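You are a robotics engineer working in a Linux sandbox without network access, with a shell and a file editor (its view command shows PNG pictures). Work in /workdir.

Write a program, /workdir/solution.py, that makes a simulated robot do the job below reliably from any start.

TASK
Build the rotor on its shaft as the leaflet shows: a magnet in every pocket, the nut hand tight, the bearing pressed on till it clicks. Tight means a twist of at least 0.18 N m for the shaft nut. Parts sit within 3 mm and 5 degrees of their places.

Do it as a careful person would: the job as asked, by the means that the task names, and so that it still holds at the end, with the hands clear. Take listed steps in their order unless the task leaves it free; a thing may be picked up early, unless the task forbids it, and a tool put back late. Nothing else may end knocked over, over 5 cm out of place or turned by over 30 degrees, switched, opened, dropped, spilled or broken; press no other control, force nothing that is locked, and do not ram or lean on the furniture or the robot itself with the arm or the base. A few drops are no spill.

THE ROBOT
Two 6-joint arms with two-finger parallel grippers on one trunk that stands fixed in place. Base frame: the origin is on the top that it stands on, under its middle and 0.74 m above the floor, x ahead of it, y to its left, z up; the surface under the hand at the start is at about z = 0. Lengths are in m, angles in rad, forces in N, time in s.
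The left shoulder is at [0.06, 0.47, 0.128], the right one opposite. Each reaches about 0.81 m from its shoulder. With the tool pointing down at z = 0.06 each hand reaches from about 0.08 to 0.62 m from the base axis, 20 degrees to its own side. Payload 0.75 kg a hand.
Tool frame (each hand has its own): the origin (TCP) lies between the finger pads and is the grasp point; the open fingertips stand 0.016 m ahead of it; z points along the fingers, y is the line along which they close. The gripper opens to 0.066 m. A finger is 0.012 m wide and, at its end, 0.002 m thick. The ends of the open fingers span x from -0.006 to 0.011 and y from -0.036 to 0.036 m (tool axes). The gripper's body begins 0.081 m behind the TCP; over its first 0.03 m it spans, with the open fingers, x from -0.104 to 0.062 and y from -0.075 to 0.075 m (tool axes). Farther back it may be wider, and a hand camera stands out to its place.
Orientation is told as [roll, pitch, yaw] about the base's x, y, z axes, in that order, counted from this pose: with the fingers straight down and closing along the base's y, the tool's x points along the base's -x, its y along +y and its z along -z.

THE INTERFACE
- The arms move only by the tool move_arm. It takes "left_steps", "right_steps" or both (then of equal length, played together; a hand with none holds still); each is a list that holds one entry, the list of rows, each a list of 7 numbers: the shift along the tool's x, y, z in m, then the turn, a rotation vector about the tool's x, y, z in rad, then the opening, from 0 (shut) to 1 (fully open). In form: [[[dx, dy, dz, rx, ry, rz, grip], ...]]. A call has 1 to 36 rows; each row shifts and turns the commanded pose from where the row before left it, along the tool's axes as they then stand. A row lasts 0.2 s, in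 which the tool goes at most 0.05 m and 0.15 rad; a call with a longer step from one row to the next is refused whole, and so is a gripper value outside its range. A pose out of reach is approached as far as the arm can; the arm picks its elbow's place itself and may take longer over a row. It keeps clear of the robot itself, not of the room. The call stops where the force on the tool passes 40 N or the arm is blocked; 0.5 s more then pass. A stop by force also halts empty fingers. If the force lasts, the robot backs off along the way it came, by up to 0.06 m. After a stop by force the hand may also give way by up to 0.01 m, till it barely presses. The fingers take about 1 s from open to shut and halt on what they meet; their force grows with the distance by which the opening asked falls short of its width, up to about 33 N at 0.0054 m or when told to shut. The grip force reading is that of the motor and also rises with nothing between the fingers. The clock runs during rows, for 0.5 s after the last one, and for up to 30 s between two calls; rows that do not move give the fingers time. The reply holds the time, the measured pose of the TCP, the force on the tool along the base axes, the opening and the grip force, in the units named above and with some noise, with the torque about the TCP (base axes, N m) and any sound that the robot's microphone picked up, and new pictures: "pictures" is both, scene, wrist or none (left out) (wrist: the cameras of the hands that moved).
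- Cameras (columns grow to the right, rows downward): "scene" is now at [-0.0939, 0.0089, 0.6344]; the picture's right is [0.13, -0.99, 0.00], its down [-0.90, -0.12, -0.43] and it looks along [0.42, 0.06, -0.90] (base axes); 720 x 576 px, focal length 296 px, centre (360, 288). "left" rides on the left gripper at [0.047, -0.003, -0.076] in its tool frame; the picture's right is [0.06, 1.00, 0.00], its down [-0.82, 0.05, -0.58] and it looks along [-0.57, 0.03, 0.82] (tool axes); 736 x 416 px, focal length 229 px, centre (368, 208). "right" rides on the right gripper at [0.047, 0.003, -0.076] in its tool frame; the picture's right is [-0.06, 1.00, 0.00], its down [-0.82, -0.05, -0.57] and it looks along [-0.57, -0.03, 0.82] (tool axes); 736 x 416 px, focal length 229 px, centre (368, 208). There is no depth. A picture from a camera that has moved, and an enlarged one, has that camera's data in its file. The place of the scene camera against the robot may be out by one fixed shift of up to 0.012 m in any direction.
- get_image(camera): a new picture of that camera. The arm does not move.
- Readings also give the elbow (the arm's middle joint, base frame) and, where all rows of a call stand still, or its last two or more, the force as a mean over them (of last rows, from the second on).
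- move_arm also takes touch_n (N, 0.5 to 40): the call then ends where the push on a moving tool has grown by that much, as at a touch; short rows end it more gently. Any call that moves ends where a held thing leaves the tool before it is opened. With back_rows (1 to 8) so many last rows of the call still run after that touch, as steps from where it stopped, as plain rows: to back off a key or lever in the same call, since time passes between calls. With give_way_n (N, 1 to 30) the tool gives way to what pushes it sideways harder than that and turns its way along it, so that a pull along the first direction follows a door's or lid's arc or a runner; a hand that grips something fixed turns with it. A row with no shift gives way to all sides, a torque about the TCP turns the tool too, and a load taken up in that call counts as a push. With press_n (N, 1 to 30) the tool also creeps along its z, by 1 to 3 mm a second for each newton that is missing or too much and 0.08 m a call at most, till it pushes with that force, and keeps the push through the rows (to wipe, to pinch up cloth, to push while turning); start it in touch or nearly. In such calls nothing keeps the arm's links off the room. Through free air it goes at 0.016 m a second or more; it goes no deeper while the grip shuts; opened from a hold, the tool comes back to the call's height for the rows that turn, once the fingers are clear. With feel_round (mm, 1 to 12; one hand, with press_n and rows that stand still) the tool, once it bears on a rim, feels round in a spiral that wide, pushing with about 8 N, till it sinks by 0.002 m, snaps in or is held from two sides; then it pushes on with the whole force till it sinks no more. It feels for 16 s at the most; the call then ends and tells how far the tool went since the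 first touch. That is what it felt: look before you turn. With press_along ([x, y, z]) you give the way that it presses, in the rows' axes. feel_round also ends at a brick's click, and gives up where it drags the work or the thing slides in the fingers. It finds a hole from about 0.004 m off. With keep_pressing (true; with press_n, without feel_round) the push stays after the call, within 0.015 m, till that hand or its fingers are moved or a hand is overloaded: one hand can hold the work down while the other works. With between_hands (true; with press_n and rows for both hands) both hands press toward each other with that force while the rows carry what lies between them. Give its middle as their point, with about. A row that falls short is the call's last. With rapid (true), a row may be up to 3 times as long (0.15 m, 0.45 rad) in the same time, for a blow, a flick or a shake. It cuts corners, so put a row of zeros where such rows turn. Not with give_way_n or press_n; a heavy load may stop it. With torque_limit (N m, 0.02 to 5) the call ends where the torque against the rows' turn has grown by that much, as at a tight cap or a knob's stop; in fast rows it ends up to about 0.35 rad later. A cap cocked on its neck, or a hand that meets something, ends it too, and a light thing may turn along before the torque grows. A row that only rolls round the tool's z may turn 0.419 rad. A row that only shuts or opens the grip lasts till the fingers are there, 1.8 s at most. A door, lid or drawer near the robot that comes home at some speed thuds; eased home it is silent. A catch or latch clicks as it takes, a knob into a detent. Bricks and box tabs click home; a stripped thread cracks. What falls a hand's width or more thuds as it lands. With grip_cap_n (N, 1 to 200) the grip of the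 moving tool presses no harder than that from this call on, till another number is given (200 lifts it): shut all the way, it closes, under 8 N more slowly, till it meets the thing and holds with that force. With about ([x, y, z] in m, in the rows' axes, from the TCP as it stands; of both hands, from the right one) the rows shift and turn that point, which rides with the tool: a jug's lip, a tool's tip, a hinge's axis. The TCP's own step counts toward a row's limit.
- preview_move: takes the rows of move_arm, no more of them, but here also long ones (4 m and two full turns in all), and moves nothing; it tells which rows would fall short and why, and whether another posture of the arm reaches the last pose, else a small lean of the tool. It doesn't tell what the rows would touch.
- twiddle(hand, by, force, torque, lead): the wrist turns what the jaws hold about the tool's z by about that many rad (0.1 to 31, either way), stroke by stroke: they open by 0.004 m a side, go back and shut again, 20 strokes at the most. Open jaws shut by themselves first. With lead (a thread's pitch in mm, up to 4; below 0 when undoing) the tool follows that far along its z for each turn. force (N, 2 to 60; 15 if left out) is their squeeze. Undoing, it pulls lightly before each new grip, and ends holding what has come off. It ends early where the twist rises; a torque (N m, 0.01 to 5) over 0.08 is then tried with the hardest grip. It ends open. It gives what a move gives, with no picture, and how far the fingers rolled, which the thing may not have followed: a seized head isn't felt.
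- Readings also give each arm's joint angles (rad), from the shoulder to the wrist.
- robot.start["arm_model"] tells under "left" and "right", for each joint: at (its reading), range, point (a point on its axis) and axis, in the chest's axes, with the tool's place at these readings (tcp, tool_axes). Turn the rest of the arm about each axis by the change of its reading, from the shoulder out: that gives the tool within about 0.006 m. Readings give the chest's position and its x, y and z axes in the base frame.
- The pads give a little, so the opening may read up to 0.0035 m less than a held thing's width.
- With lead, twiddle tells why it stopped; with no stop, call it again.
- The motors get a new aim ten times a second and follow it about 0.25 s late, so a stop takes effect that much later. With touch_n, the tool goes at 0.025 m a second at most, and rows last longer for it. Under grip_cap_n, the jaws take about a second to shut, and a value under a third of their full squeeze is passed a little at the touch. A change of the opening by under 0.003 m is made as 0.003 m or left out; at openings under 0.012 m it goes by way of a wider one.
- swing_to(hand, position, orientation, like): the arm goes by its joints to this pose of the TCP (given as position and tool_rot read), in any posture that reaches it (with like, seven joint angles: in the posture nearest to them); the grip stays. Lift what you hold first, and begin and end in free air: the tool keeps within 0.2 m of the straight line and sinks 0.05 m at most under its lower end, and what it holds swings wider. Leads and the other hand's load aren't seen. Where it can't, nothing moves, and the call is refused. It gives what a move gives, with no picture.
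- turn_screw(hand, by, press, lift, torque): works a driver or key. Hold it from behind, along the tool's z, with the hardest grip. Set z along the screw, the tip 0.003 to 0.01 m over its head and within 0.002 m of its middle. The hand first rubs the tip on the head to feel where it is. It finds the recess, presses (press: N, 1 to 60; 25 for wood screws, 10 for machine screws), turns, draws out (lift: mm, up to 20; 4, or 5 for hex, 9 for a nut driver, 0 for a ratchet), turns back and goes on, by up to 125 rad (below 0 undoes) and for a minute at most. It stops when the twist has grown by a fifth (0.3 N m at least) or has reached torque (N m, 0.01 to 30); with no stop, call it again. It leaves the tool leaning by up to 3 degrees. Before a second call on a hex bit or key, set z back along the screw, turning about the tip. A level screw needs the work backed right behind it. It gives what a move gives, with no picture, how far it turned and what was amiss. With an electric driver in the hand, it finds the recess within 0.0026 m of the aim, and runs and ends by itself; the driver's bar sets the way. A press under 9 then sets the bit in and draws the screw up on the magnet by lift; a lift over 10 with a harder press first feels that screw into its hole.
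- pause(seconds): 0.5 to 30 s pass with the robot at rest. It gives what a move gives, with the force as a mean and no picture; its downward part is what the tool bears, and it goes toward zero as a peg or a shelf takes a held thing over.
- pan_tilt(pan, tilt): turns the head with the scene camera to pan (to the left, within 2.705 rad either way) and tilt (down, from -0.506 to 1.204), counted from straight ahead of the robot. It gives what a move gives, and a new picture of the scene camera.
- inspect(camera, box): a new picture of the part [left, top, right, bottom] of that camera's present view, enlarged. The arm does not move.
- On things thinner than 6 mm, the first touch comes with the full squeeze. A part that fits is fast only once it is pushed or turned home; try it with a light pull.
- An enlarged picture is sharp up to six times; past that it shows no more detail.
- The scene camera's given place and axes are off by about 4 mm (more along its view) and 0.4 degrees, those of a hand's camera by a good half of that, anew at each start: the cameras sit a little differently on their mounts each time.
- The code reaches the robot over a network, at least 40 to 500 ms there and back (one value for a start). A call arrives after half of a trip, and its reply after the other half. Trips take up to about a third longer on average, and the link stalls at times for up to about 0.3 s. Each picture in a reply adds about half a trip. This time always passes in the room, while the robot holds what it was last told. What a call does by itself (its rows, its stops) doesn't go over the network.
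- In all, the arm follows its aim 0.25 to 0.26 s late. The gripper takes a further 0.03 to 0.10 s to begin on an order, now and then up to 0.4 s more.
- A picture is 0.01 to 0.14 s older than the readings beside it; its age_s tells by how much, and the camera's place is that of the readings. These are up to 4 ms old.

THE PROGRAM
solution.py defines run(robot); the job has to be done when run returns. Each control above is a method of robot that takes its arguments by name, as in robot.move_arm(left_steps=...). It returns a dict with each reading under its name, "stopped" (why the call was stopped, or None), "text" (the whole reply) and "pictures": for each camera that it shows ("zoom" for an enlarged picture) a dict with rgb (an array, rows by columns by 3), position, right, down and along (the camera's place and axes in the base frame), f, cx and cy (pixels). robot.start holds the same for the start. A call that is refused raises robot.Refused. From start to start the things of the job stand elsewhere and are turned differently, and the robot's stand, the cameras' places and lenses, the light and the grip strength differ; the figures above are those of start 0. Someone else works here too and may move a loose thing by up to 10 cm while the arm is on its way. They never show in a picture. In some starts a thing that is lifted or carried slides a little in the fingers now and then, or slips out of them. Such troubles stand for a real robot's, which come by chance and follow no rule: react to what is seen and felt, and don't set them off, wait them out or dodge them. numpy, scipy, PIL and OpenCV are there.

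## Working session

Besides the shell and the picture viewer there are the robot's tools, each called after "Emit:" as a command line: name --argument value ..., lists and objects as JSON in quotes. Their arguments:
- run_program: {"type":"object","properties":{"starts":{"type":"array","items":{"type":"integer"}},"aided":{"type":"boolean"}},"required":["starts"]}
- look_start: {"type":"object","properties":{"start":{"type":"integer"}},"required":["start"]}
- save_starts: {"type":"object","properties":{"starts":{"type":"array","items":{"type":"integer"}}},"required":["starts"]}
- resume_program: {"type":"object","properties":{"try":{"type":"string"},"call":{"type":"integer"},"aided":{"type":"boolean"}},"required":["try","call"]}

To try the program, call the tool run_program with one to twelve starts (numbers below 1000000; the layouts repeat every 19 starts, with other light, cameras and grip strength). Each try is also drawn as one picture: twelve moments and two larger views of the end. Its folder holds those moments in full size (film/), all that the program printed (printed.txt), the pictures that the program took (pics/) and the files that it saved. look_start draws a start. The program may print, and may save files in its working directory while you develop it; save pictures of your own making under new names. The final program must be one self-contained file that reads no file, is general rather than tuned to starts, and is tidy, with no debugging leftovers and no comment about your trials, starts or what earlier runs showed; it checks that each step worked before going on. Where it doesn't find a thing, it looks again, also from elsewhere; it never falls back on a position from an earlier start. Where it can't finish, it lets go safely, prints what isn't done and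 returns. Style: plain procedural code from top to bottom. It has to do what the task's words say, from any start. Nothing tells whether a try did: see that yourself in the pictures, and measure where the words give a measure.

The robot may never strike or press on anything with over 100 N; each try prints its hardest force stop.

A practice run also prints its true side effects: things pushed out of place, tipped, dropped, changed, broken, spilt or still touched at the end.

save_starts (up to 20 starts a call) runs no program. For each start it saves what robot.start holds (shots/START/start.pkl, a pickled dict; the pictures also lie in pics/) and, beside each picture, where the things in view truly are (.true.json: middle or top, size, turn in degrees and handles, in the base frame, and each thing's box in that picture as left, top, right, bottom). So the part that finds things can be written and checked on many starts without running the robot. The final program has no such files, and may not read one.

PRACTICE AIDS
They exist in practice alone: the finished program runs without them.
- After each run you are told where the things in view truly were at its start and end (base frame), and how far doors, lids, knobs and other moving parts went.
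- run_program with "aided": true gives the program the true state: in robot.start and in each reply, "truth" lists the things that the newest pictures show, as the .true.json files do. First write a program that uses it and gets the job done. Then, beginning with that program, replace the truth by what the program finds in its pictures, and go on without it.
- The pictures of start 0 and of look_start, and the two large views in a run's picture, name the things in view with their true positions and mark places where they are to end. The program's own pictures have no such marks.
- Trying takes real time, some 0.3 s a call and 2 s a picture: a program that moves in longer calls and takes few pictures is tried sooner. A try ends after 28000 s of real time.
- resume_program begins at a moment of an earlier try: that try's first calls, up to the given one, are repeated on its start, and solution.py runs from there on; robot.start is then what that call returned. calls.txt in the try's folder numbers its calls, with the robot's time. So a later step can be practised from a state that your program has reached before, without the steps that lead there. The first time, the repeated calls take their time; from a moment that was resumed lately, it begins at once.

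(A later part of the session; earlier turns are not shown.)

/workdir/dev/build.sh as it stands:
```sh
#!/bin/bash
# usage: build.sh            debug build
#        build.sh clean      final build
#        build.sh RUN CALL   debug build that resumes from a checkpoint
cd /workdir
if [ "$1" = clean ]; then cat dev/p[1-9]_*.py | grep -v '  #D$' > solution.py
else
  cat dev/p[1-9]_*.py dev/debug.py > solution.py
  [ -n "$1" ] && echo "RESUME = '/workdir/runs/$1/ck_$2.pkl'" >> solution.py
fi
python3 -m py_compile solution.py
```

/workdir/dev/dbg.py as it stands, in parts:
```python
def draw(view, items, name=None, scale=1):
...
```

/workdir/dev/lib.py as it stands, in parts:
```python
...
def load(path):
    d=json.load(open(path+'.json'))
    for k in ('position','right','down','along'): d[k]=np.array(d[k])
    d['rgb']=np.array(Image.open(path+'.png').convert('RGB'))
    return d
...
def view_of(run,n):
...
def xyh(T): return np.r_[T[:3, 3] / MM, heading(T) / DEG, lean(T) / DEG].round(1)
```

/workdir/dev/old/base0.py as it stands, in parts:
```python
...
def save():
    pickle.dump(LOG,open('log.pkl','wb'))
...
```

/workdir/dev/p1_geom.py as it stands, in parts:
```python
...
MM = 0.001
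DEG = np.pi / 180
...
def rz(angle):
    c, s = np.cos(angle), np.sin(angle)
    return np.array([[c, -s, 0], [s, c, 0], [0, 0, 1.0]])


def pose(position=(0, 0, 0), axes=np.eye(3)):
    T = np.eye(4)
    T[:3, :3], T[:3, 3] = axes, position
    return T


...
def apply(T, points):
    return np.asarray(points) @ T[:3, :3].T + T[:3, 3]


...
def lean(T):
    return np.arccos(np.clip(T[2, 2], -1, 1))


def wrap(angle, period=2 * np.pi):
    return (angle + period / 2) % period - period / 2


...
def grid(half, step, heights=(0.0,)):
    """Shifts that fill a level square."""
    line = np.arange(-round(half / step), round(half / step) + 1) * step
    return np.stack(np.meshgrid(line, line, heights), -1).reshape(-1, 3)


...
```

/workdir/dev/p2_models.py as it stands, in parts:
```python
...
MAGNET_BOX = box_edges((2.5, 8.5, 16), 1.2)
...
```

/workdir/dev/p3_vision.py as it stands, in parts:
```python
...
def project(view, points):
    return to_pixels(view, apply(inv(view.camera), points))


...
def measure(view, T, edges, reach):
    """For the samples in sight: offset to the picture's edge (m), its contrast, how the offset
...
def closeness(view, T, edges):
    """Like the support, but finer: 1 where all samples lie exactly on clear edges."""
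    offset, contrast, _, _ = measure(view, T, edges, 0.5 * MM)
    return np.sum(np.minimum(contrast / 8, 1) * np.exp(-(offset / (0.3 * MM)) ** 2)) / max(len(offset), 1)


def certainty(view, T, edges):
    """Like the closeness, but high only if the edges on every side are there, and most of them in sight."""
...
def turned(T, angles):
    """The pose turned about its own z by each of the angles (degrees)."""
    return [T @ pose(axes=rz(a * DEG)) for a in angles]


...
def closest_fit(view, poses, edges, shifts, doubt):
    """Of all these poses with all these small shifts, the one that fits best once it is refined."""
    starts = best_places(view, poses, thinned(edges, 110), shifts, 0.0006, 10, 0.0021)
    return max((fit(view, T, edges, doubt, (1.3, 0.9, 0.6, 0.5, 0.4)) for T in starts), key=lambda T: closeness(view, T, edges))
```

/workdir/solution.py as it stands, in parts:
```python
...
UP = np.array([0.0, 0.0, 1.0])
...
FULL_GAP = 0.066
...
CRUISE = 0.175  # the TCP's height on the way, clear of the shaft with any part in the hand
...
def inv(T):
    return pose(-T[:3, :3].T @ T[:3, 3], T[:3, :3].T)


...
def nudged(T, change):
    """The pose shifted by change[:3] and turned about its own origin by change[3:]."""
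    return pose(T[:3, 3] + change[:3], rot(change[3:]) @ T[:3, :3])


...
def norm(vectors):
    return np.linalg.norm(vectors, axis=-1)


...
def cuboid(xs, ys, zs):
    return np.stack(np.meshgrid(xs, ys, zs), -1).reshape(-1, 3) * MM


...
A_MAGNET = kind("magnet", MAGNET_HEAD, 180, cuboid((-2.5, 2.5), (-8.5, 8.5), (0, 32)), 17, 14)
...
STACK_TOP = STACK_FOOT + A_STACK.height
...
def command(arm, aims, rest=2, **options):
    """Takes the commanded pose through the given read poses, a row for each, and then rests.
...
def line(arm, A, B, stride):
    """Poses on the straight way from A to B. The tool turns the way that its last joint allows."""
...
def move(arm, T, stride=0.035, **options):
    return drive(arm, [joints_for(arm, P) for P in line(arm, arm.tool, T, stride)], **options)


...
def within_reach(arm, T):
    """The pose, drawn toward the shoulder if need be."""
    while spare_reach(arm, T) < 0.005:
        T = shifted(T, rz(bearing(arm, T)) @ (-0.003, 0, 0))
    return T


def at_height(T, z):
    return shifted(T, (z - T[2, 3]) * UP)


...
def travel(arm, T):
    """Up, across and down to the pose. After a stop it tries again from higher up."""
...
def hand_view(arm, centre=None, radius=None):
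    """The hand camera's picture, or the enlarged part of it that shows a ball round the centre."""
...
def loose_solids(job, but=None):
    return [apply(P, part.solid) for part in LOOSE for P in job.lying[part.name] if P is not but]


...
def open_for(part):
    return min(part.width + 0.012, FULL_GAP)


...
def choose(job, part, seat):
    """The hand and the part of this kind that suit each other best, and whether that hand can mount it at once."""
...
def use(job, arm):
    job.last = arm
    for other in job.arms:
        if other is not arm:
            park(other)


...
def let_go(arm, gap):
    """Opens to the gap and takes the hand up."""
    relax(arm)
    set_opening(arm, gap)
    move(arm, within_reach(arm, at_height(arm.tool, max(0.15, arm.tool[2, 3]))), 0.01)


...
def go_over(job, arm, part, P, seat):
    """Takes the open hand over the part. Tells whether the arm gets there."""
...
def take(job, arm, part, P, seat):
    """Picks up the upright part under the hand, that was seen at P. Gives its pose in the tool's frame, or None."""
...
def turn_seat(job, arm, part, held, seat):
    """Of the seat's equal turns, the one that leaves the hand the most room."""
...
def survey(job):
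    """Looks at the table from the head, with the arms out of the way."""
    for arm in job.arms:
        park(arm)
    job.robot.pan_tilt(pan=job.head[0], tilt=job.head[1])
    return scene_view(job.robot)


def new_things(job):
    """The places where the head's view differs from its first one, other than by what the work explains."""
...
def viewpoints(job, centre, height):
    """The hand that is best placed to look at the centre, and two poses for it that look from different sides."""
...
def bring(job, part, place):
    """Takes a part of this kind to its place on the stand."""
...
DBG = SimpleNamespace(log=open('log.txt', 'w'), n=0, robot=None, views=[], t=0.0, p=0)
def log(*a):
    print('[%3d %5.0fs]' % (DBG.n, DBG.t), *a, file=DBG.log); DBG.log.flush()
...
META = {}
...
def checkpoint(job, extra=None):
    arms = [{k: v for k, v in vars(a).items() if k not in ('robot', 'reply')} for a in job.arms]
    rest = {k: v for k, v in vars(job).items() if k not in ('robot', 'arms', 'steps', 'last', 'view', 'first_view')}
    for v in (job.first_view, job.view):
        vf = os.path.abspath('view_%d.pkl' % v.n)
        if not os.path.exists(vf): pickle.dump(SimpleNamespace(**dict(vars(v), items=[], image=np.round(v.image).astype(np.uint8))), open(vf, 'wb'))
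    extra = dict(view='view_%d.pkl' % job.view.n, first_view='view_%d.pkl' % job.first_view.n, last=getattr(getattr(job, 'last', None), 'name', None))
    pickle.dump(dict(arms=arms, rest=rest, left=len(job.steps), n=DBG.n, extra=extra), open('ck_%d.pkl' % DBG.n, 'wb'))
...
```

```bash
cd /workdir; cat > tmp/t27.py <<'EOF'
exec(open('/workdir/dev/lib.py').read())
ims=[]
for n in (468,473,626,631):
    view,m=view_of('031_start30',n)
    P=pose((0.075,-0.098,0),rz(30*DEG))
    T=closest_fit(view,turned(P,range(-6,7,3)),MAGNET_BOX,grid(0.012,0.001,np.arange(-6,16,2)*MM),(2,2,2,2,2,2))
    off,con,_,px=measure(view,T,MAGNET_BOX,0.5*MM)
    print(n,xyh(T),'%.2f %.2f'%(certainty(view,T,MAGNET_BOX),closeness(view,T,MAGNET_BOX)),'px %.2f'%(px/MM),xyh(view.camera)[:3])
    print(np.round(con).astype(int)); print(np.round(off/MM*10).astype(int))
    im=draw(view,[(T,MAGNET_BOX)]); c=project(view,apply(T,(0,0,0.016))).astype(int)
    ims.append(cv2.resize(im[c[1]-80:c[1]+80,c[0]-80:c[0]+80],None,fx=2.2,fy=2.2))
Image.fromarray(np.hstack(ims)).save('tmp/m.png')
EOF
python3 tmp/t27.py; grep "calib\|\] stand" runs/031_start30/log.txt | cut -c1-200 | tail -6
```

```text
468 [  75.  -101.4    9.2   32.3    0.5] 0.66 0.57 px 0.25 [  27.3 -167.7  179. ]
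[ 6  7  9 12 15 17 18 16 14 14 14 15 16 16 14 14 16 20 21 20 19 20 21 23 21 18 17  0  0  2  3  3  4  6  6  5  6  9 12 14 13 13 14 16 17 16 15 14 15 17 17 16 16 16  3 40 45 40 40 43 44 43 39 38 39 41
 41 37  2  4  5  5  5  6  6  5  5  5  5  5  5  6  6  5  3  0  0  0  0  0  0  0  0  0  0  0  0  0  0  0  0  0  0  0  0  0  0  0  0  0  0  2  3  3  4  6  6  5  6  9 12 14 13 13 14 16 17 16 15 14 15 17
 17 16 16 16 13 13  0  0  3  3  4  4  0 23 37 40 38 37 35 35 37 37 37 38 39 41  3 40 45 40 40 43 44 43 39 38 39 41 41 37 21 44 42 41 13 13  0  0]
[ 1  1  0 -1 -1  0  0  0  0 -1 -1  0  0  0  0 -1 -1  0  0  0  0  0  0  0  0  1  0 -9 -9  0  0  1  1  2  2  2  1  0  0  0  0  0  0  0  0  0  0  0  0  0  0  0 -1  0 -2 -2 -1 -1  0  0  1  1  2  2  3  3
  4  4 -2 -5 -2  1  0  1  0  0  4  1  1  0 -2  3 -4 -3 -2 -9 -9 -9 -9 -6 -6 -6 -6 -9 -9 -9 -6 -9 -9 -9 -6 -9 -7 -6 -9 -6 -6 -6 -6 -9 -9  0  0  1  1  2  2  2  1  0  0  0  0  0  0  0  0  0  0  0  0  0
  0  0 -1  0 -4 -7 -9 -9 -6  1  1  0 -9 -6 -5 -5 -4 -4 -3 -3 -3 -2 -1 -1  0  0 -2 -2 -1 -1  0  0  1  1  2  2  3  3  4  4  0  0  1  1 -4 -7 -9 -9]
473 [ 78.8 -95.7   2.2  28.8   0.8] 0.62 0.56 px 0.25 [ 108.8 -173.2  183.7]
[ 7  9 10 10 10 10 10 10 10 10 10 11 11 14 16 18 18 21 21 17 16 37 38 40 40 24  5 12 19 23 23 25 24 26 26 29 30  0  0  0  0  0  0  0  0  0  0  0  0  0  0  2  2 11 46 44 47 49 43 45 47 41 41 39 36 38
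 42 15 21 25 26 30 34 30 31 32 35 33 38 38 25 13 15 16 15 14 12 10 10 10  9  8  8  8  9 10  9  9 10 11 11 11 11 11 10 10 11  7  9 12 19 23 23 25 24 26 26 29 30  0  0  0  0  0  0  0  0  0  0  0  0  0
  0  2  2 11 39 39 35 31 15 13  9  0  0  0  0  0  0  0  0  0  0  0  0  0  0  0 46 44 47 49 43 45 47 41 41 39 36 38 42 15  0  0  0  0 39 39 35 31]
[-2  0  0  0  0  0 -1 -1 -1 -2 -2 -2 -2 -1 -1 -2 -2 -2 -3 -3 -4  4  4  3  3  2  2  1  0  0 -1 -1 -2 -4 -4 -5 -5 -6 -6 -6 -6 -6 -6 -6 -6 -6 -4 -4 -4 -4 -4 -3 -2 -1  2  2  1  1  1  0  1  1  0  0  0 -1
  0  0  2  2  1  1  1  1  0  0  1  0  0  0  1  1  1  2  1  1  1  1  1  1  0  0  1  0  0  0 -1  0  0 -1 -1 -1 -1 -1 -2 -2 -2 -2 -4  1  0  0 -1 -1 -2 -4 -4 -5 -5 -6 -6 -6 -6 -6 -6 -6 -6 -6 -4 -4 -4 -4
 -4 -3 -2 -1  0  0  0  6  1  1  0 -6 -6 -6 -6 -6 -6 -6 -6 -6 -6 -6 -6 -6 -6 -6  2  2  1  1  1  0  1  1  0  0  0 -1  0  0 -4 -6 -6 -6  0  0  0  6]
626 [ 79.  -94.5  -2.6  30.5   1.2] 0.72 0.61 px 0.27 [  28.8 -168.9  181.5]
[13 14 13 12 13 14 17 18 18 17 17 18 18 21 21 20 18 18 19 22 23 21 19 18 18 18 14  2  3  3  2  0  0  0  0  0  0  0  0  0  0  0  0  0  0  0  0  0  0  0  0  0  0  3 47 44 39 40 42 41 39 34 35 38 38 35
 34 36  3  5  7 10 12 10 10 11 10  9  8  6  3  0 10 12 14 14 14 15 15 15 16 18 18 20 20 18 16 15 16 18 18 18 18 17 16 18 19 17 11  2  3  3  2  0  0  0  0  0  0  0  0  0  0  0  0  0  0  0  0  0  0  0
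  0  0  0  3  0  0  0 13  3  3  4  3 31 38 41 41 37 37 36 36 37 36 39 41 43 43 47 44 39 40 42 41 39 34 35 38 38 35 34 36 33 44 41 39  0  0  0 13]
[ 0  0  0  0 -1  0  0  0  0  0  0 -1 -1  0  0  0  0 -1 -1  0  0  0  0 -1 -1  0  0  0 -1 -1 -1 -4 -4 -7 -7 -7 -7 -6 -4 -4 -4 -4 -5 -5 -5 -4 -4 -4 -4 -4 -4 -4 -4 -1  0  0  0  0  0  0  0  1  0  1  1  1
  1  1 -1 -1  0  0  0  0  0  0  1  0  1  1  1 -7  2  2  1  1  1  0  0  0  1  1  1  0  0  0 -1  0  0  0  0  0 -1 -1 -1  0  0  0  0  0 -1 -1 -1 -4 -4 -7 -7 -7 -7 -6 -4 -4 -4 -4 -5 -5 -5 -4 -4 -4 -4 -4
 -4 -4 -4 -1 -7 -7 -7  4 -4 -1  0  5 -1 -1 -1 -1 -1 -1 -1 -1  0 -1 -1  0  0  0  0  0  0  0  0  0  0  1  0  1  1  1  1  1  1  2  2  1 -7 -7 -7  4]
631 [  81.7 -100.9   12.3   27.5    2.1] 0.73 0.65 px 0.23 [ 110.1 -170.5  180.3]
[ 7  2 12 14 14 14 13 11 10  9  8  9  9  8  8  8  8  9  9  9 10 11 10 10 10 10  2  3  3  3 10 17 23 27 29 28 28 29 31 32 32 30 28 27 29 31 33 33 33 30 29 28 27 24  6 37 47 51  8 11 11  6 38 33 35 31
 32 31 32 36 33 35 35 26 15  0  8 14 16 15 14 13 13 12 11 10  8  7  3  0  0  0  0  0  6 37 47 51]
[-6  4 -4 -3 -3 -2 -1 -1 -1 -1  0  1  1  1  1  2  2  2  3  3  4  5  5  5  6  7  0  4  5  1  1  1  1  1  1  1  0  0  0  0  0  0  0 -1 -1 -1 -1 -1 -1 -1 -1 -1 -1 -1  0  0  0  0  0  1 -1  1  3  1  1  1
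  0  0 -1 -1 -1 -2 -2 -3 -3 -7 -1 -1  0  0  0  1  2  3  3  3  3  4  4 -7 -6 -8 -8 -6  0  0  0  0]
[ 19    37s] calib right miss [ 1.4   0.52  0.33 -0.15 -0.23 -0.27] offsets [-1.59 -0.41  0.08  3.65 -0.25 -2.31] [ 1.67 -8.78  0.99]
[ 24    47s] calib left miss [-5.69 20.46 -2.66  1.24  2.05  1.94] offsets [ 1.26  0.84 -1.43 -1.47 -1.32  0.68] [ 0.78 -3.69  0.01]
[ 26    50s] calib left miss [ 1.17 -1.66  0.2  -0.02  0.03  0.05] offsets [ 0.23  0.64 -1.   -1.5  -1.6   1.75] [-6.85 -7.2   0.57]
[ 28    54s] calib left miss [-0.35 -0.13 -0.51  0.28 -0.14 -0.03] offsets [ 0.36  0.5  -0.78 -1.46 -1.73  1.6 ] [-5.47 -6.92  0.69]
[ 30    57s] calib left miss [ 0.5  -0.51  0.44  0.19 -0.21  0.11] offsets [ 0.32  0.2  -0.27 -1.4  -1.99  1.68] [-4.9  -8.02  0.9 ]
[ 30    57s] stand [ 254.3   -7.1    0.  -179.9    0. ]
```

View /workdir/tmp/m.png

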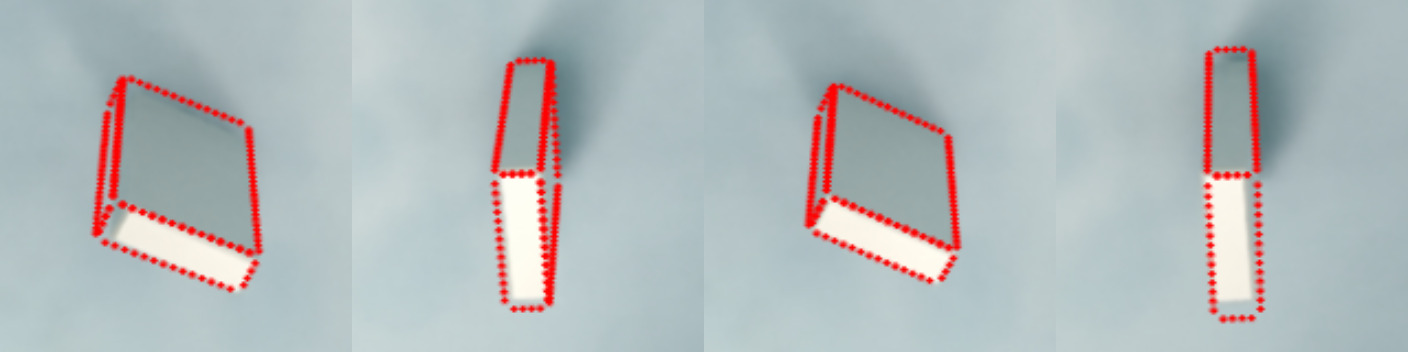

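```bash
cd /workdir; cat > tmp/collect.py <<'EOF'
def record(job, part, centre, half, heights=(0, 0.013), tag=''):
    arm, *poses = viewpoints(job, centre, 0.06 + max(heights) + max(half, part.height))
    use(job, arm)
    arm.opening, ns = FULL_GAP, []
    for T in poses:
        travel(arm, within_reach(arm, T))
        command(arm, [])
        ns.append(hand_view(arm, centre + (np.mean(heights) + 0.01) * UP, half + part.radius + 0.012).n)
    META.setdefault('looks', []).append(dict(ns=ns, centre=centre, half=half, heights=heights, loose=loose_solids(job), built=list(job.built), stand=job.stand, tray=job.tray, pegs=job.pegs, tag=tag, strays=list(job.strays)))

def build(job):
    rng = np.random.default_rng(int(abs(job.stand[0, 3]) * 1e6))
    job.strays = []
    for _, action, *details in job.steps[:2]:
        action(job, *details)
    part, k = A_MAGNET, 0
    offset = job.stand[:3, 3] - np.round(job.stand[:3, 3] / 0.05) * 0.05
    for drop in rng.permutation([1, 1, 1, 1, 1, 0]):
        place = job.steps[2 + k][3]
        if not drop:
            bring(job, part, place); k += 1; continue
        seat = job.stand @ place
        log('=====', 'drop', 'checkpoint', DBG.n); checkpoint(job)
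        arm, P, _ = choose(job, part, seat)
        use(job, arm)
        try:
            go_over(job, arm, part, P, seat); held = take(job, arm, part, P, seat)
            if held is None:
                let_go(arm, open_for(part)); continue
            s = rng.uniform(-0.35, 1.15)
            A = at_height(arm.tool, CRUISE); B = at_height(turn_seat(job, arm, part, held, seat) @ inv(held), CRUISE)
            if s < 0:
                move(arm, at_height(A, rng.uniform(0.07, 0.14)), 0.02); arm.opening = open_for(part); move(arm, A, 0.01)
            else:
                move(arm, A, 0.02); path = line(arm, A, B, 0.02); i = min(int(s * len(path)), len(path) - 1)
                move(arm, path[i]); arm.opening = open_for(part)
                move(arm, nudged(path[min(i + 3, len(path) - 1)], np.r_[rng.normal(0, 0.01, 2), 0, rng.normal(0, 0.1, 2), 0]), 0.02)
        except Slipped:
            pass
        near = arm.tool[:3, 3]; let_go(arm, open_for(part))
        job.view = survey(job)
        known = [s.mean(0) for s in loose_solids(job) + job.built] + job.strays
        strays = [np.array(t['centre']) + offset for t in DBG.truth if 'magnet' in t['name']]
        strays = [c for c in strays if min(norm(c - o) for o in known) > 0.009]
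        changed = sorted((c for c in new_things(job) if min(norm(c - a.points[0]) for a in job.arms) < 0.66), key=lambda c: norm(c - near))
        log('DROPPED', near / MM, np.array(strays) / MM, np.round(np.array(changed) / MM).tolist())
        META.setdefault('surveys', []).append(dict(n=job.view.n, first=job.first_view.n, near=near, strays=strays, old=list(job.strays), changed=changed))
        for c in strays[:1]:
            if c[2] > 0.06: break
            close = [p for p in changed if norm((p - c)[:2]) < 0.03]
            record(job, part, min(close, key=lambda p: norm(p - c)) if close else c * (1, 1, 0), 0.025, tag='true' if close else 'unseen')
        false = [p for p in changed if all(norm((p - c)[:2]) > 0.05 for c in strays + job.strays) and abs(p[1]) < 0.4]
        if false and rng.random() < 0.7: record(job, part, false[rng.integers(min(3, len(false)))], 0.025, tag='false')
        if not strays or strays[0][2] > 0.06 or rng.random() < 0.3: record(job, part, job.stand[:3, 3] + STACK_TOP * UP, 0.025, (-0.016, 0), tag='rotor')
        for c in strays[:1]:
            if c[2] < 0.06: job.lying['bearing'].append(pose(c * (1, 1, 0))); job.built.append(cuboid((-13, 13), (-13, 13), (-13, 13)) + c)
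            job.strays.append(c)
EOF
dev/build.sh; cat tmp/collect.py >> solution.py; python3 -m py_compile solution.py
```

```text
(no output)
```

Emit:
run_program --starts '[40,41,42,43,44,45,46,47,48,49,50,51]' --aided true

```text
start 40: the program ran to its end; ended at 778 s after 491 calls; force stops 0; side effects: none; picture: runs/032_start40/film.png
truly, at the start (base frame, m): lamination stack middle [0.249, 0.264, 0.016], turned 140.0 degrees; brass end disc middle [0.114, 0.24, 0.017], turned -127.0 degrees; brass end disc middle [0.115, 0.338, 0.017], turned -40.0 degrees; magnet blank middle [0.122, -0.04, 0.02], turned -90.0 degrees; magnet blank middle [0.122, -0.09, 0.02], turned -90.0 degrees; magnet blank middle [0.122, -0.14, 0.02], turned -90.0 degrees; magnet blank middle [0.178, -0.04, 0.02], turned -90.0 degrees; magnet blank middle [0.178, -0.09, 0.02], turned -90.0 degrees; magnet blank middle [0.178, -0.14, 0.02], turned -90.0 degrees; shaft nut middle [0.107, -0.213, 0.005], turned -80.0 degrees; rotor bearing middle [0.255, 0.038, 0.005], turned -30.0 degrees; rotor leaflet middle [0.43, 0.022, 0.133], turned -92.0 degrees; clipboard middle [0.415, 0.56, 0.009], turned -95.0 degrees
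truly, at the end (base frame, m): lamination stack middle [0.15, 0.1, 0.066], turned -89.0 degrees; brass end disc middle [0.115, 0.338, 0.017], turned -40.0 degrees; magnet blank middle [0.17, -0.054, 0.017], turned -129.0 degrees; magnet blank middle [0.117, 0.078, 0.015], turned 23.0 degrees; magnet blank middle [0.122, -0.141, 0.02], turned -90.0 degrees; magnet blank middle [0.181, -0.035, 0.03], turned -89.0 degrees; magnet blank middle [0.212, -0.141, 0.003], turned 40.0 degrees; shaft nut middle [0.107, -0.213, 0.005], turned -80.0 degrees; rotor bearing middle [0.255, 0.038, 0.005], turned -30.0 degrees; rotor leaflet middle [0.43, 0.022, 0.133], turned -92.0 degrees; clipboard middle [0.415, 0.56, 0.009], turned -95.0 degrees

start 41: the program ran to its end; ended at 528 s after 385 calls; force stops 0; side effects: none; picture: runs/032_start41/film.png
truly, at the start (base frame, m): lamination stack middle [0.286, 0.175, 0.016], turned -36.0 degrees; brass end disc middle [0.165, 0.142, 0.017], turned -120.0 degrees; brass end disc middle [0.167, 0.238, 0.017], turned -44.0 degrees; magnet blank middle [0.172, -0.14, 0.02], turned -90.0 degrees; magnet blank middle [0.172, -0.19, 0.02], turned -90.0 degrees; magnet blank middle [0.172, -0.24, 0.02], turned -90.0 degrees; magnet blank middle [0.228, -0.14, 0.02], turned -90.0 degrees; magnet blank middle [0.228, -0.19, 0.02], turned -90.0 degrees; magnet blank middle [0.228, -0.24, 0.02], turned -90.0 degrees; shaft nut middle [0.36, -0.292, 0.005], turned -162.0 degrees; rotor bearing middle [0.319, 0.058, 0.005], turned -38.0 degrees; rotor leaflet middle [0.513, -0.037, 0.133], turned -87.0 degrees
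truly, at the end (base frame, m): lamination stack middle [0.2, 0.0, 0.066], turned -90.0 degrees; brass end disc middle [0.165, 0.142, 0.017], turned -120.0 degrees; brass end disc middle [0.2, 0.0, 0.047], turned -90.0 degrees; magnet blank middle [0.172, -0.143, 0.023], turned -90.0 degrees; magnet blank middle [0.182, -0.126, 0.03], turned -55.0 degrees; magnet blank middle [0.19, -0.245, 0.017], turned -69.0 degrees; magnet blank middle [0.182, -0.01, 0.066], turned -60.0 degrees; magnet blank middle [0.213, -0.084, 0.016], turned -160.0 degrees; shaft nut middle [0.36, -0.292, 0.005], turned -162.0 degrees; rotor bearing middle [0.319, 0.058, 0.005], turned -38.0 degrees; rotor leaflet middle [0.513, -0.037, 0.133], turned -87.0 degrees; clipboard middle [0.465, 0.46, 0.009], turned -95.0 degrees

start 42: the program ran to its end; ended at 600 s after 408 calls; force stops 0; side effects: none; picture: runs/032_start42/film.png
truly, at the start (base frame, m): lamination stack middle [0.266, 0.173, 0.016], turned -23.0 degrees; brass end disc middle [0.115, 0.092, 0.017], turned -120.0 degrees; brass end disc middle [0.114, 0.186, 0.017], turned -31.0 degrees; magnet blank middle [0.122, -0.19, 0.02], turned -90.0 degrees; magnet blank middle [0.122, -0.24, 0.02], turned -90.0 degrees; magnet blank middle [0.122, -0.29, 0.02], turned -90.0 degrees; magnet blank middle [0.178, -0.19, 0.02], turned -90.0 degrees; magnet blank middle [0.178, -0.24, 0.02], turned -90.0 degrees; magnet blank middle [0.178, -0.29, 0.02], turned -90.0 degrees; shaft nut middle [0.005, -0.171, 0.005], turned 32.0 degrees; rotor bearing middle [0.21, -0.387, 0.005], turned -22.0 degrees; clipboard middle [0.415, 0.41, 0.009], turned -95.0 degrees; rotor leaflet middle [0.406, -0.131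, 0.133], turned -82.0 degrees
truly, at the end (base frame, m): lamination stack middle [0.15, -0.05, 0.066], turned -92.0 degrees; brass end disc middle [0.115, 0.092, 0.017], turned -120.0 degrees; brass end disc middle [0.15, -0.05, 0.047], turned -92.0 degrees; magnet blank middle [0.133, -0.132, 0.003], turned -1.0 degrees; magnet blank middle [0.003, -0.164, 0.012], turned -54.0 degrees; magnet blank middle [0.049, -0.076, 0.009], turned -145.0 degrees; magnet blank middle [0.151, -0.264, 0.017], turned 169.0 degrees; magnet blank middle [0.167, -0.12, 0.009], turned 161.0 degrees; magnet blank middle [0.132, -0.06, 0.066], turned -63.0 degrees; shaft nut middle [0.0, -0.172, 0.005], turned 36.0 degrees; rotor bearing middle [0.21, -0.387, 0.005], turned -22.0 degrees; rotor leaflet middle [0.406, -0.131, 0.133], turned -82.0 degrees; clipboard middle [0.415, 0.41, 0.009], turned -95.0 degrees

start 43: the program ran to its end; ended at 606 s after 367 calls; force stops 0; side effects: none; picture: runs/032_start43/film.png
truly, at the start (base frame, m): lamination stack middle [0.314, 0.156, 0.016], turned -104.0 degrees; brass end disc middle [0.215, 0.142, 0.017], turned -120.0 degrees; brass end disc middle [0.215, 0.238, 0.017], turned -40.0 degrees; magnet blank middle [0.222, -0.14, 0.02], turned -90.0 degrees; magnet blank middle [0.222, -0.19, 0.02], turned -90.0 degrees; magnet blank middle [0.222, -0.24, 0.02], turned -90.0 degrees; magnet blank middle [0.278, -0.14, 0.02], turned -90.0 degrees; magnet blank middle [0.278, -0.19, 0.02], turned -90.0 degrees; magnet blank middle [0.278, -0.24, 0.02], turned -90.0 degrees; shaft nut middle [0.377, -0.166, 0.005], turned -46.0 degrees; rotor bearing middle [0.111, -0.039, 0.005], turned -93.0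 degrees; rotor leaflet middle [0.539, -0.092, 0.133], turned -91.0 degrees
truly, at the end (base frame, m): lamination stack middle [0.25, 0.0, 0.066], turned -92.0 degrees; brass end disc middle [0.25, 0.0, 0.047], turned -91.0 degrees; brass end disc middle [0.215, 0.238, 0.017], turned -40.0 degrees; magnet blank middle [0.18, -0.232, 0.003], turned -87.0 degrees; magnet blank middle [0.191, -0.205, 0.003], turned 19.0 degrees; magnet blank middle [0.335, -0.182, 0.003], turned -65.0 degrees; magnet blank middle [0.288, -0.083, 0.003], turned -76.0 degrees; magnet blank middle [0.264, -0.137, 0.03], turned -81.0 degrees; magnet blank middle [0.232, -0.01, 0.066], turned -62.0 degrees; shaft nut middle [0.377, -0.166, 0.005], turned -46.0 degrees; rotor bearing middle [0.111, -0.039, 0.005], turned -93.0 degrees; rotor leaflet middle [0.539, -0.092, 0.133], turned -91.0 degrees; clipboard middle [0.515, 0.46, 0.009], turned -95.0 degrees

start 44: the program ran to its end; ended at 591 s after 407 calls; force stops 0; side effects: none; picture: runs/032_start44/film.png
truly, at the start (base frame, m): lamination stack middle [0.322, 0.294, 0.016], turned 86.0 degrees; brass end disc middle [0.215, 0.192, 0.017], turned -120.0 degrees; brass end disc middle [0.215, 0.288, 0.017], turned -40.0 degrees; magnet blank middle [0.222, -0.09, 0.02], turned -90.0 degrees; magnet blank middle [0.222, -0.14, 0.02], turned -90.0 degrees; magnet blank middle [0.222, -0.19, 0.02], turned -90.0 degrees; magnet blank middle [0.278, -0.09, 0.02], turned -90.0 degrees; magnet blank middle [0.278, -0.14, 0.02], turned -90.0 degrees; magnet blank middle [0.278, -0.19, 0.02], turned -90.0 degrees; shaft nut middle [0.169, 0.038, 0.005], turned -69.0 degrees; rotor bearing middle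 [0.092, -0.017, 0.005], turned 52.0 degrees; rotor leaflet middle [0.513, -0.041, 0.133], turned -101.0 degrees
truly, at the end (base frame, m): lamination stack middle [0.25, 0.05, 0.066], turned -90.0 degrees; brass end disc middle [0.215, 0.192, 0.017], turned -120.0 degrees; brass end disc middle [0.25, 0.05, 0.047], turned -90.0 degrees; magnet blank middle [0.223, -0.021, 0.009], turned 158.0 degrees; magnet blank middle [0.247, -0.247, 0.009], turned 108.0 degrees; magnet blank middle [0.19, -0.128, 0.005], turned -125.0 degrees; magnet blank middle [0.274, -0.111, 0.017], turned 162.0 degrees; magnet blank middle [0.278, -0.14, 0.02], turned -90.0 degrees; magnet blank middle [0.232, 0.04, 0.066], turned -59.0 degrees; shaft nut middle [0.169, 0.038, 0.005], turned -69.0 degrees; rotor bearing middle [0.092, -0.017, 0.005], turned 52.0 degrees; rotor leaflet middle [0.513, -0.041, 0.133], turned -101.0 degrees; clipboard middle [0.515, 0.51, 0.009], turned -95.0 degrees

start 45: the program ran to its end; ended at 690 s after 425 calls; force stops 0; side effects: none; picture: runs/032_start45/film.png
truly, at the start (base frame, m): lamination stack middle [0.298, 0.124, 0.016], turned 42.0 degrees; brass end disc middle [0.164, 0.194, 0.017], turned -117.0 degrees; brass end disc middle [0.167, 0.287, 0.017], turned -42.0 degrees; magnet blank middle [0.172, -0.09, 0.02], turned -90.0 degrees; magnet blank middle [0.172, -0.14, 0.02], turned -90.0 degrees; magnet blank middle [0.172, -0.19, 0.02], turned -90.0 degrees; magnet blank middle [0.228, -0.09, 0.02], turned -90.0 degrees; magnet blank middle [0.228, -0.14, 0.02], turned -90.0 degrees; magnet blank middle [0.228, -0.19, 0.02], turned -90.0 degrees; shaft nut middle [0.302, -0.104, 0.005],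 turned -170.0 degrees; rotor bearing middle [0.089, -0.001, 0.005], turned 179.0 degrees; rotor leaflet middle [0.486, 0.044, 0.133], turned -91.0 degrees
truly, at the end (base frame, m): lamination stack middle [0.2, 0.05, 0.066], turned -89.0 degrees; brass end disc middle [0.164, 0.194, 0.017], turned -117.0 degrees; brass end disc middle [0.2, 0.05, 0.047], turned -90.0 degrees; magnet blank middle [0.162, 0.08, 0.021], turned -88.0 degrees; magnet blank middle [0.175, -0.114, 0.03], turned -77.0 degrees; magnet blank middle [0.187, -0.041, 0.008], turned -167.0 degrees; magnet blank middle [0.182, 0.039, 0.066], turned -59.0 degrees; magnet blank middle [0.166, -0.043, 0.005], turned 43.0 degrees; magnet blank middle [0.197, -0.08, 0.017], turned -175.0 degrees; shaft nut middle [0.302, -0.104, 0.005], turned -170.0 degrees; rotor bearing middle [0.089, -0.001, 0.005], turned 179.0 degrees; rotor leaflet middle [0.486, 0.044, 0.133], turned -91.0 degrees; clipboard middle [0.465, 0.51, 0.009], turned -95.0 degrees

start 46: the program ran to its end; ended at 691 s after 426 calls; force stops 0; side effects: none; picture: runs/032_start46/film.png
truly, at the start (base frame, m): lamination stack middle [0.316, 0.062, 0.016], turned 76.0 degrees; brass end disc middle [0.165, 0.092, 0.017], turned -120.0 degrees; brass end disc middle [0.165, 0.188, 0.017], turned -40.0 degrees; magnet blank middle [0.172, -0.19, 0.02], turned -90.0 degrees; magnet blank middle [0.172, -0.24, 0.02], turned -90.0 degrees; magnet blank middle [0.172, -0.29, 0.02], turned -90.0 degrees; magnet blank middle [0.228, -0.19, 0.02], turned -90.0 degrees; magnet blank middle [0.228, -0.24, 0.02], turned -90.0 degrees; magnet blank middle [0.228, -0.29, 0.02], turned -90.0 degrees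; shaft nut middle [0.282, -0.114, 0.005], turned -85.0 degrees; rotor bearing middle [0.28, -0.017, 0.005], turned 103.0 degrees; rotor leaflet middle [0.477, -0.124, 0.133], turned -88.0 degrees; clipboard middle [0.465, 0.41, 0.009], turned -95.0 degrees
truly, at the end (base frame, m): lamination stack middle [0.2, -0.05, 0.066], turned -90.0 degrees; brass end disc middle [0.2, -0.05, 0.047], turned -89.0 degrees; brass end disc middle [0.165, 0.188, 0.017], turned -40.0 degrees; magnet blank middle [0.182, -0.06, 0.066], turned -59.0 degrees; magnet blank middle [0.085, 0.049, 0.009], turned -66.0 degrees; magnet blank middle [0.183, -0.189, 0.03], turned -48.0 degrees; magnet blank middle [0.209, -0.125, 0.003], turned -41.0 degrees; magnet blank middle [0.24, -0.126, 0.009], turned 45.0 degrees; magnet blank middle [0.211, -0.157, 0.02], turned -136.0 degrees; shaft nut middle [0.282, -0.114, 0.005], turned -85.0 degrees; rotor bearing middle [0.28, -0.017, 0.005], turned 103.0 degrees; clipboard middle [0.465, 0.41, 0.009], turned -95.0 degrees; rotor leaflet middle [0.477, -0.124, 0.133], turned -88.0 degrees

start 47: the program ran to its end; ended at 628 s after 396 calls; force stops 0; side effects: none; picture: runs/032_start47/film.png
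truly, at the start (base frame, m): lamination stack middle [0.207, 0.169, 0.016], turned 51.0 degrees; brass end disc middle [0.115, 0.092, 0.017], turned -120.0 degrees; brass end disc middle [0.115, 0.188, 0.017], turned -40.0 degrees; magnet blank middle [0.122, -0.19, 0.02], turned -90.0 degrees; magnet blank middle [0.122, -0.24, 0.02], turned -90.0 degrees; magnet blank middle [0.122, -0.29, 0.02], turned -90.0 degrees; magnet blank middle [0.178, -0.19, 0.02], turned -90.0 degrees; magnet blank middle [0.178, -0.24, 0.02], turned -90.0 degrees; magnet blank middle [0.178, -0.29, 0.02], turned -90.0 degrees; shaft nut middle [0.259, -0.305, 0.005], turned -159.0 degrees; rotor bearing middle [0.217, 0.019, 0.005], turned 178.0 degrees; rotor leaflet middle [0.412, -0.137, 0.133], turned -83.0 degrees
truly, at the end (base frame, m): lamination stack middle [0.15, -0.05, 0.066], turned -89.0 degrees; brass end disc middle [0.15, -0.05, 0.047], turned -89.0 degrees; brass end disc middle [0.115, 0.188, 0.017], turned -40.0 degrees; magnet blank middle [0.126, -0.132, 0.016], turned -77.0 degrees; magnet blank middle [0.149, -0.133, 0.009], turned 89.0 degrees; magnet blank middle [0.134, -0.154, 0.01], turned 9.0 degrees; magnet blank middle [0.132, -0.061, 0.066], turned -60.0 degrees; magnet blank middle [0.174, -0.228, 0.03], turned -82.0 degrees; rotor bearing middle [0.217, 0.019, 0.005], turned 178.0 degrees; rotor leaflet middle [0.412, -0.137, 0.133], turned -83.0 degrees; clipboard middle [0.415, 0.41, 0.009], turned -95.0 degrees

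start 48: the program ran to its end; ended at 681 s after 423 calls; force stops 0; side effects: none; picture: runs/032_start48/film.png
truly, at the start (base frame, m): lamination stack middle [0.217, 0.071, 0.016], turned -43.0 degrees; brass end disc middle [0.115, 0.092, 0.017], turned -120.0 degrees; brass end disc middle [0.115, 0.188, 0.017], turned -40.0 degrees; magnet blank middle [0.122, -0.19, 0.02], turned -90.0 degrees; magnet blank middle [0.122, -0.24, 0.02], turned -90.0 degrees; magnet blank middle [0.122, -0.29, 0.02], turned -90.0 degrees; magnet blank middle [0.178, -0.19, 0.02], turned -90.0 degrees; magnet blank middle [0.178, -0.24, 0.02], turned -90.0 degrees; magnet blank middle [0.178, -0.29, 0.02], turned -90.0 degrees; shaft nut middle [0.232, -0.106, 0.005], turned 83.0 degrees; rotor bearing middle [0.063, -0.128, 0.005], turned 157.0 degrees; clipboard middle [0.415, 0.41, 0.009], turned -95.0 degrees; rotor leaflet middle [0.464, -0.009, 0.133], turned -93.0 degrees
truly, at the end (base frame, m): lamination stack middle [0.15, -0.05, 0.066], turned -91.0 degrees; brass end disc middle [0.115, 0.092, 0.017], turned -120.0 degrees; brass end disc middle [0.15, -0.05, 0.047], turned -90.0 degrees; magnet blank middle [0.176, -0.149, 0.006], turned -159.0 degrees; magnet blank middle [0.129, -0.202, 0.017], turned 78.0 degrees; magnet blank middle [0.172, -0.208, 0.017], turned -135.0 degrees; magnet blank middle [0.142, -0.09, 0.028], turned 154.0 degrees; magnet blank middle [0.165, -0.185, 0.03], turned -48.0 degrees; shaft nut middle [0.232, -0.106, 0.005], turned 83.0 degrees; rotor bearing middle [0.063, -0.128, 0.005], turned 157.0 degrees; clipboard middle [0.415, 0.41, 0.009], turned -95.0 degrees; rotor leaflet middle [0.464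, -0.009, 0.133], turned -93.0 degrees

start 49: the program ran to its end; ended at 627 s after 414 calls; force stops 0; side effects: none; picture: runs/032_start49/film.png
truly, at the start (base frame, m): lamination stack middle [0.322, 0.173, 0.016], turned 25.0 degrees; brass end disc middle [0.213, 0.141, 0.017], turned -123.0 degrees; brass end disc middle [0.215, 0.238, 0.017], turned -40.0 degrees; magnet blank middle [0.222, -0.14, 0.02], turned -90.0 degrees; magnet blank middle [0.222, -0.19, 0.02], turned -90.0 degrees; magnet blank middle [0.222, -0.24, 0.02], turned -90.0 degrees; magnet blank middle [0.278, -0.14, 0.02], turned -90.0 degrees; magnet blank middle [0.278, -0.19, 0.02], turned -90.0 degrees; magnet blank middle [0.278, -0.24, 0.02], turned -90.0 degrees; shaft nut middle [0.412, -0.149, 0.005], turned 109.0 degrees; rotor bearing middle [0.058, -0.182, 0.005], turned 168.0 degrees; rotor leaflet middle [0.558, 0.004, 0.133], turned -89.0 degrees
truly, at the end (base frame, m): lamination stack middle [0.25, 0.0, 0.066], turned -90.0 degrees; brass end disc middle [0.25, 0.0, 0.047], turned -90.0 degrees; brass end disc middle [0.215, 0.238, 0.017], turned -40.0 degrees; magnet blank middle [0.244, -0.225, 0.017], turned 5.0 degrees; magnet blank middle [0.404, -0.113, 0.016], turned -7.0 degrees; magnet blank middle [0.273, -0.072, 0.003], turned -165.0 degrees; magnet blank middle [0.235, -0.09, 0.003], turned -93.0 degrees; magnet blank middle [0.258, -0.219, 0.019], turned 5.0 degrees; shaft nut middle [0.412, -0.149, 0.005], turned 109.0 degrees; rotor bearing middle [0.058, -0.182, 0.005], turned 168.0 degrees; rotor leaflet middle [0.558, 0.004, 0.133], turned -89.0 degrees; clipboard middle [0.515, 0.46, 0.009], turned -95.0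 degrees

start 50: the program ran to its end; ended at 666 s after 443 calls; force stops 0; side effects: none; picture: runs/032_start50/film.png
truly, at the start (base frame, m): lamination stack middle [0.173, 0.155, 0.016], turned -168.0 degrees; brass end disc middle [0.065, 0.142, 0.017], turned -120.0 degrees; brass end disc middle [0.065, 0.24, 0.017], turned -39.0 degrees; magnet blank middle [0.072, -0.14, 0.02], turned -90.0 degrees; magnet blank middle [0.072, -0.19, 0.02], turned -90.0 degrees; magnet blank middle [0.072, -0.24, 0.02], turned -90.0 degrees; magnet blank middle [0.128, -0.14, 0.02], turned -90.0 degrees; magnet blank middle [0.128, -0.19, 0.02], turned -90.0 degrees; magnet blank middle [0.128, -0.24, 0.02], turned -90.0 degrees; shaft nut middle [0.002, 0.114, 0.005], turned 83.0 degrees; rotor bearing middle [0.241, -0.244, 0.005], turned -166.0 degrees; clipboard middle [0.365, 0.46, 0.009], turned -95.0 degrees; rotor leaflet middle [0.381, 0.015, 0.133], turned -86.0 degrees
truly, at the end (base frame, m): lamination stack middle [0.1, 0.0, 0.066], turned -89.0 degrees; brass end disc middle [0.1, 0.0, 0.047], turned -93.0 degrees; brass end disc middle [0.065, 0.24, 0.017], turned -39.0 degrees; magnet blank middle [0.069, -0.081, 0.009], turned -86.0 degrees; magnet blank middle [0.066, -0.19, 0.017], turned -90.0 degrees; magnet blank middle [0.116, -0.074, 0.003], turned -173.0 degrees; magnet blank middle [0.185, -0.123, 0.003], turned -45.0 degrees; magnet blank middle [0.084, 0.015, 0.085], turned 144.0 degrees; magnet blank middle [0.082, -0.011, 0.066], turned 121.0 degrees; shaft nut middle [0.002, 0.114, 0.005], turned 83.0 degrees; rotor bearing middle [0.241, -0.244, 0.005], turned -166.0 degrees; clipboard middle [0.365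, 0.46, 0.009], turned -95.0 degrees; rotor leaflet middle [0.381, 0.015, 0.133], turned -86.0 degrees

start 51: the program ran to its end; ended at 591 s after 379 calls; force stops 0; side effects: none; picture: runs/032_start51/film.png
truly, at the start (base frame, m): lamination stack middle [0.206, 0.055, 0.016], turned 51.0 degrees; brass end disc middle [0.065, 0.092, 0.017], turned -120.0 degrees; brass end disc middle [0.065, 0.188, 0.017], turned -40.0 degrees; magnet blank middle [0.072, -0.19, 0.02], turned -90.0 degrees; magnet blank middle [0.072, -0.24, 0.02], turned -90.0 degrees; magnet blank middle [0.072, -0.29, 0.02], turned -90.0 degrees; magnet blank middle [0.128, -0.19, 0.02], turned -90.0 degrees; magnet blank middle [0.128, -0.24, 0.02], turned -90.0 degrees; magnet blank middle [0.128, -0.29, 0.02], turned -90.0 degrees; shaft nut middle [0.211, -0.283, 0.005], turned -143.0 degrees; rotor bearing middle [0.228, -0.351, 0.005], turned -149.0 degrees; clipboard middle [0.365, 0.41, 0.009], turned -95.0 degrees; rotor leaflet middle [0.408, -0.009, 0.133], turned -84.0 degrees
truly, at the end (base frame, m): lamination stack middle [0.1, -0.05, 0.066], turned -90.0 degrees; brass end disc middle [0.065, 0.092, 0.017], turned -120.0 degrees; brass end disc middle [0.1, -0.05, 0.047], turned -90.0 degrees; magnet blank middle [0.093, -0.09, 0.015], turned 170.0 degrees; magnet blank middle [0.024, -0.096, 0.003], turned -144.0 degrees; magnet blank middle [0.172, -0.121, 0.003], turned -140.0 degrees; magnet blank middle [0.16, -0.215, 0.003], turned -146.0 degrees; magnet blank middle [0.109, -0.171, 0.03], turned -42.0 degrees; shaft nut middle [0.211, -0.283, 0.005], turned -143.0 degrees; rotor bearing middle [0.228, -0.351, 0.005],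 turned -149.0 degrees; rotor leaflet middle [0.408, -0.009, 0.133], turned -84.0 degrees
```

```bash
cd /workdir; cat > dev/looks.py <<'EOF'
exec(open('/workdir/dev/lib.py').read())
import re
src=''.join(open(f).read() for f in sorted(glob.glob('/workdir/dev/p[1-9]_*.py')))
exec('\n'.join(l for l in src.split('\n') if not l.endswith('  #D')))
def cases(pattern='032_*'):
    out=[]
    for run in sorted(glob.glob('/workdir/runs/'+pattern)):
        M=pickle.load(open(run+'/meta.pkl','rb')); run=run.split('/')[-1]
        for L in M.get('looks',[]):
            off=L['stand'][:3,3]-np.round(L['stand'][:3,3]/0.05)*0.05
            truth={tuple(t['centre']):t for n in L['ns'] for t in M[n]['truth'] if 'magnet' in t['name']}
            known=[s.mean(0) for s in L['loose']+L['built'] if len(s)==8 and np.ptp(s[:,2])>0.03]
            L['truth']=[dict(t,c=np.array(t['centre'])+off) for t in truth.values() if all(norm(np.array(t['centre'])+off-k)>0.007 for k in known)]
            L['target']=[t for t in L['truth'] if all(norm(t['c']-s)>0.004 for s in L['strays']) and norm((t['c']-L['centre'])[:2])<0.04 and (t['c'][2]>0.06)==(L['centre'][2]>0)]
            L['run']=run; out.append(L)
    return out
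def judge(L,P):
    """'ok', 'near' (right place, wrong way), 'other' stray, or 'false'"""
    if P is None: return 'none',None
    c=apply(P,0.016*UP)
    for t in sorted(L['truth'],key=lambda t:norm(t['c']-c))[:1]:
        d=c-t['c']; tilt=min(t.get('tilt',0),180-t.get('tilt',0)); dl=min(lean(P)/DEG,180-lean(P)/DEG)-tilt
        y=P[:3,1]; dy=wrap(np.arctan2(y[1],y[0])/DEG-t['yaw'],180) if abs(y[2])<0.7 else 0
        e=np.r_[d/MM,dl,dy].round(0)
        if norm(d)<0.02: return ('ok' if norm(d[:2])<0.0075 and abs(d[2])<0.005 and abs(dl)<10 and abs(dy)<12 else 'near')+('' if any(t is u for u in L['target']) else '*'),e
    return 'false',None
EOF
cat > tmp/t28.py <<'EOF'
exec(open('/workdir/dev/looks.py').read())
for run in sorted(glob.glob('runs/032_*')):
    M=pickle.load(open(run+'/meta.pkl','rb')); o=run[-2:]
    for S in M['surveys']:
        if not S['strays']: o+=' | none'; continue
        c=S['strays'][0]; d=[norm((p-c)[:2])/MM for p in S['changed']]
        o+=' | z%.0f d%.0f #%d/%d far%.0f'%(c[2]/MM,min(d),np.argmin(d),len(d),norm((c-S['near'])[:2])/MM)
    print(o)
C=cases(); from collections import Counter; print(Counter((L['tag'],len(L['target'])) for L in C))
EOF
python3 tmp/t28.py
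```

```text
40 | z17 d6 #0/4 far50 | z30 d20 #0/5 far2 | z15 d21 #0/3 far9 | z20 d208 #0/3 far2 | z3 d1 #1/5 far128
41 | z23 d113 #0/7 far3 | z30 d10 #0/8 far50 | z16 d1 #1/8 far57 | z17 d16 #0/9 far15 | z3 d5 #2/9 far145
42 | z3 d1 #1/8 far28 | z17 d7 #2/8 far156 | z12 d5 #2/10 far142 | z15 d3 #0/8 far98 | z9 d2 #3/10 far101
43 | z3 d4 #0/10 far102 | z3 d5 #1/11 far93 | z30 d11 #0/10 far52 | z30 d1 #0/9 far50 | z3 d8 #0/12 far76
44 | z9 d3 #0/8 far70 | z23 d13 #1/8 far172 | z9 d5 #1/8 far194 | z5 d4 #0/8 far60
45 | z21 d8 #1/6 far82 | z30 d10 #0/6 far45 | z5 d3 #1/6 far64 | z8 d5 #1/6 far68 | z17 d4 #0/7 far27
46 | z16 d3 #2/7 far73 | z9 d2 #2/7 far209 | z3 d28 #1/7 far23 | z30 d19 #0/8 far49 | z9 d4 #0/8 far30
47 | z16 d1 #2/16 far72 | z9 d11 #2/16 far69 | z30 d6 #0/17 far46 | z23 d182 #0/14 far2 | z10 d10 #2/15 far47
48 | z6 d2 #2/9 far91 | z28 d6 #0/7 far9 | z17 d17 #0/7 far9 | z30 d2 #0/8 far52 | z17 d14 #2/9 far96
49 | z23 d8 #3/8 far214 | z3 d13 #0/6 far70 | z16 d6 #3/5 far200 | z3 d2 #1/6 far39 | z17 d192 #0/6 far39
50 | z9 d2 #1/12 far49 | z3 d6 #0/13 far70 | z17 d12 #0/14 far1 | z91 d23 #1/11 far13 | z3 d18 #1/14 far80
51 | z3 d4 #0/5 far53 | z28 d6 #0/4 far18 | z3 d2 #0/4 far37 | z30 d4 #0/4 far47 | z15 d18 #0/5 far16
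Counter({('true', 1): 53, ('false', 0): 38, ('rotor', 0): 24, ('unseen', 1): 3, ('true', 2): 1, ('unseen', 2): 1, ('rotor', 1): 1})
```

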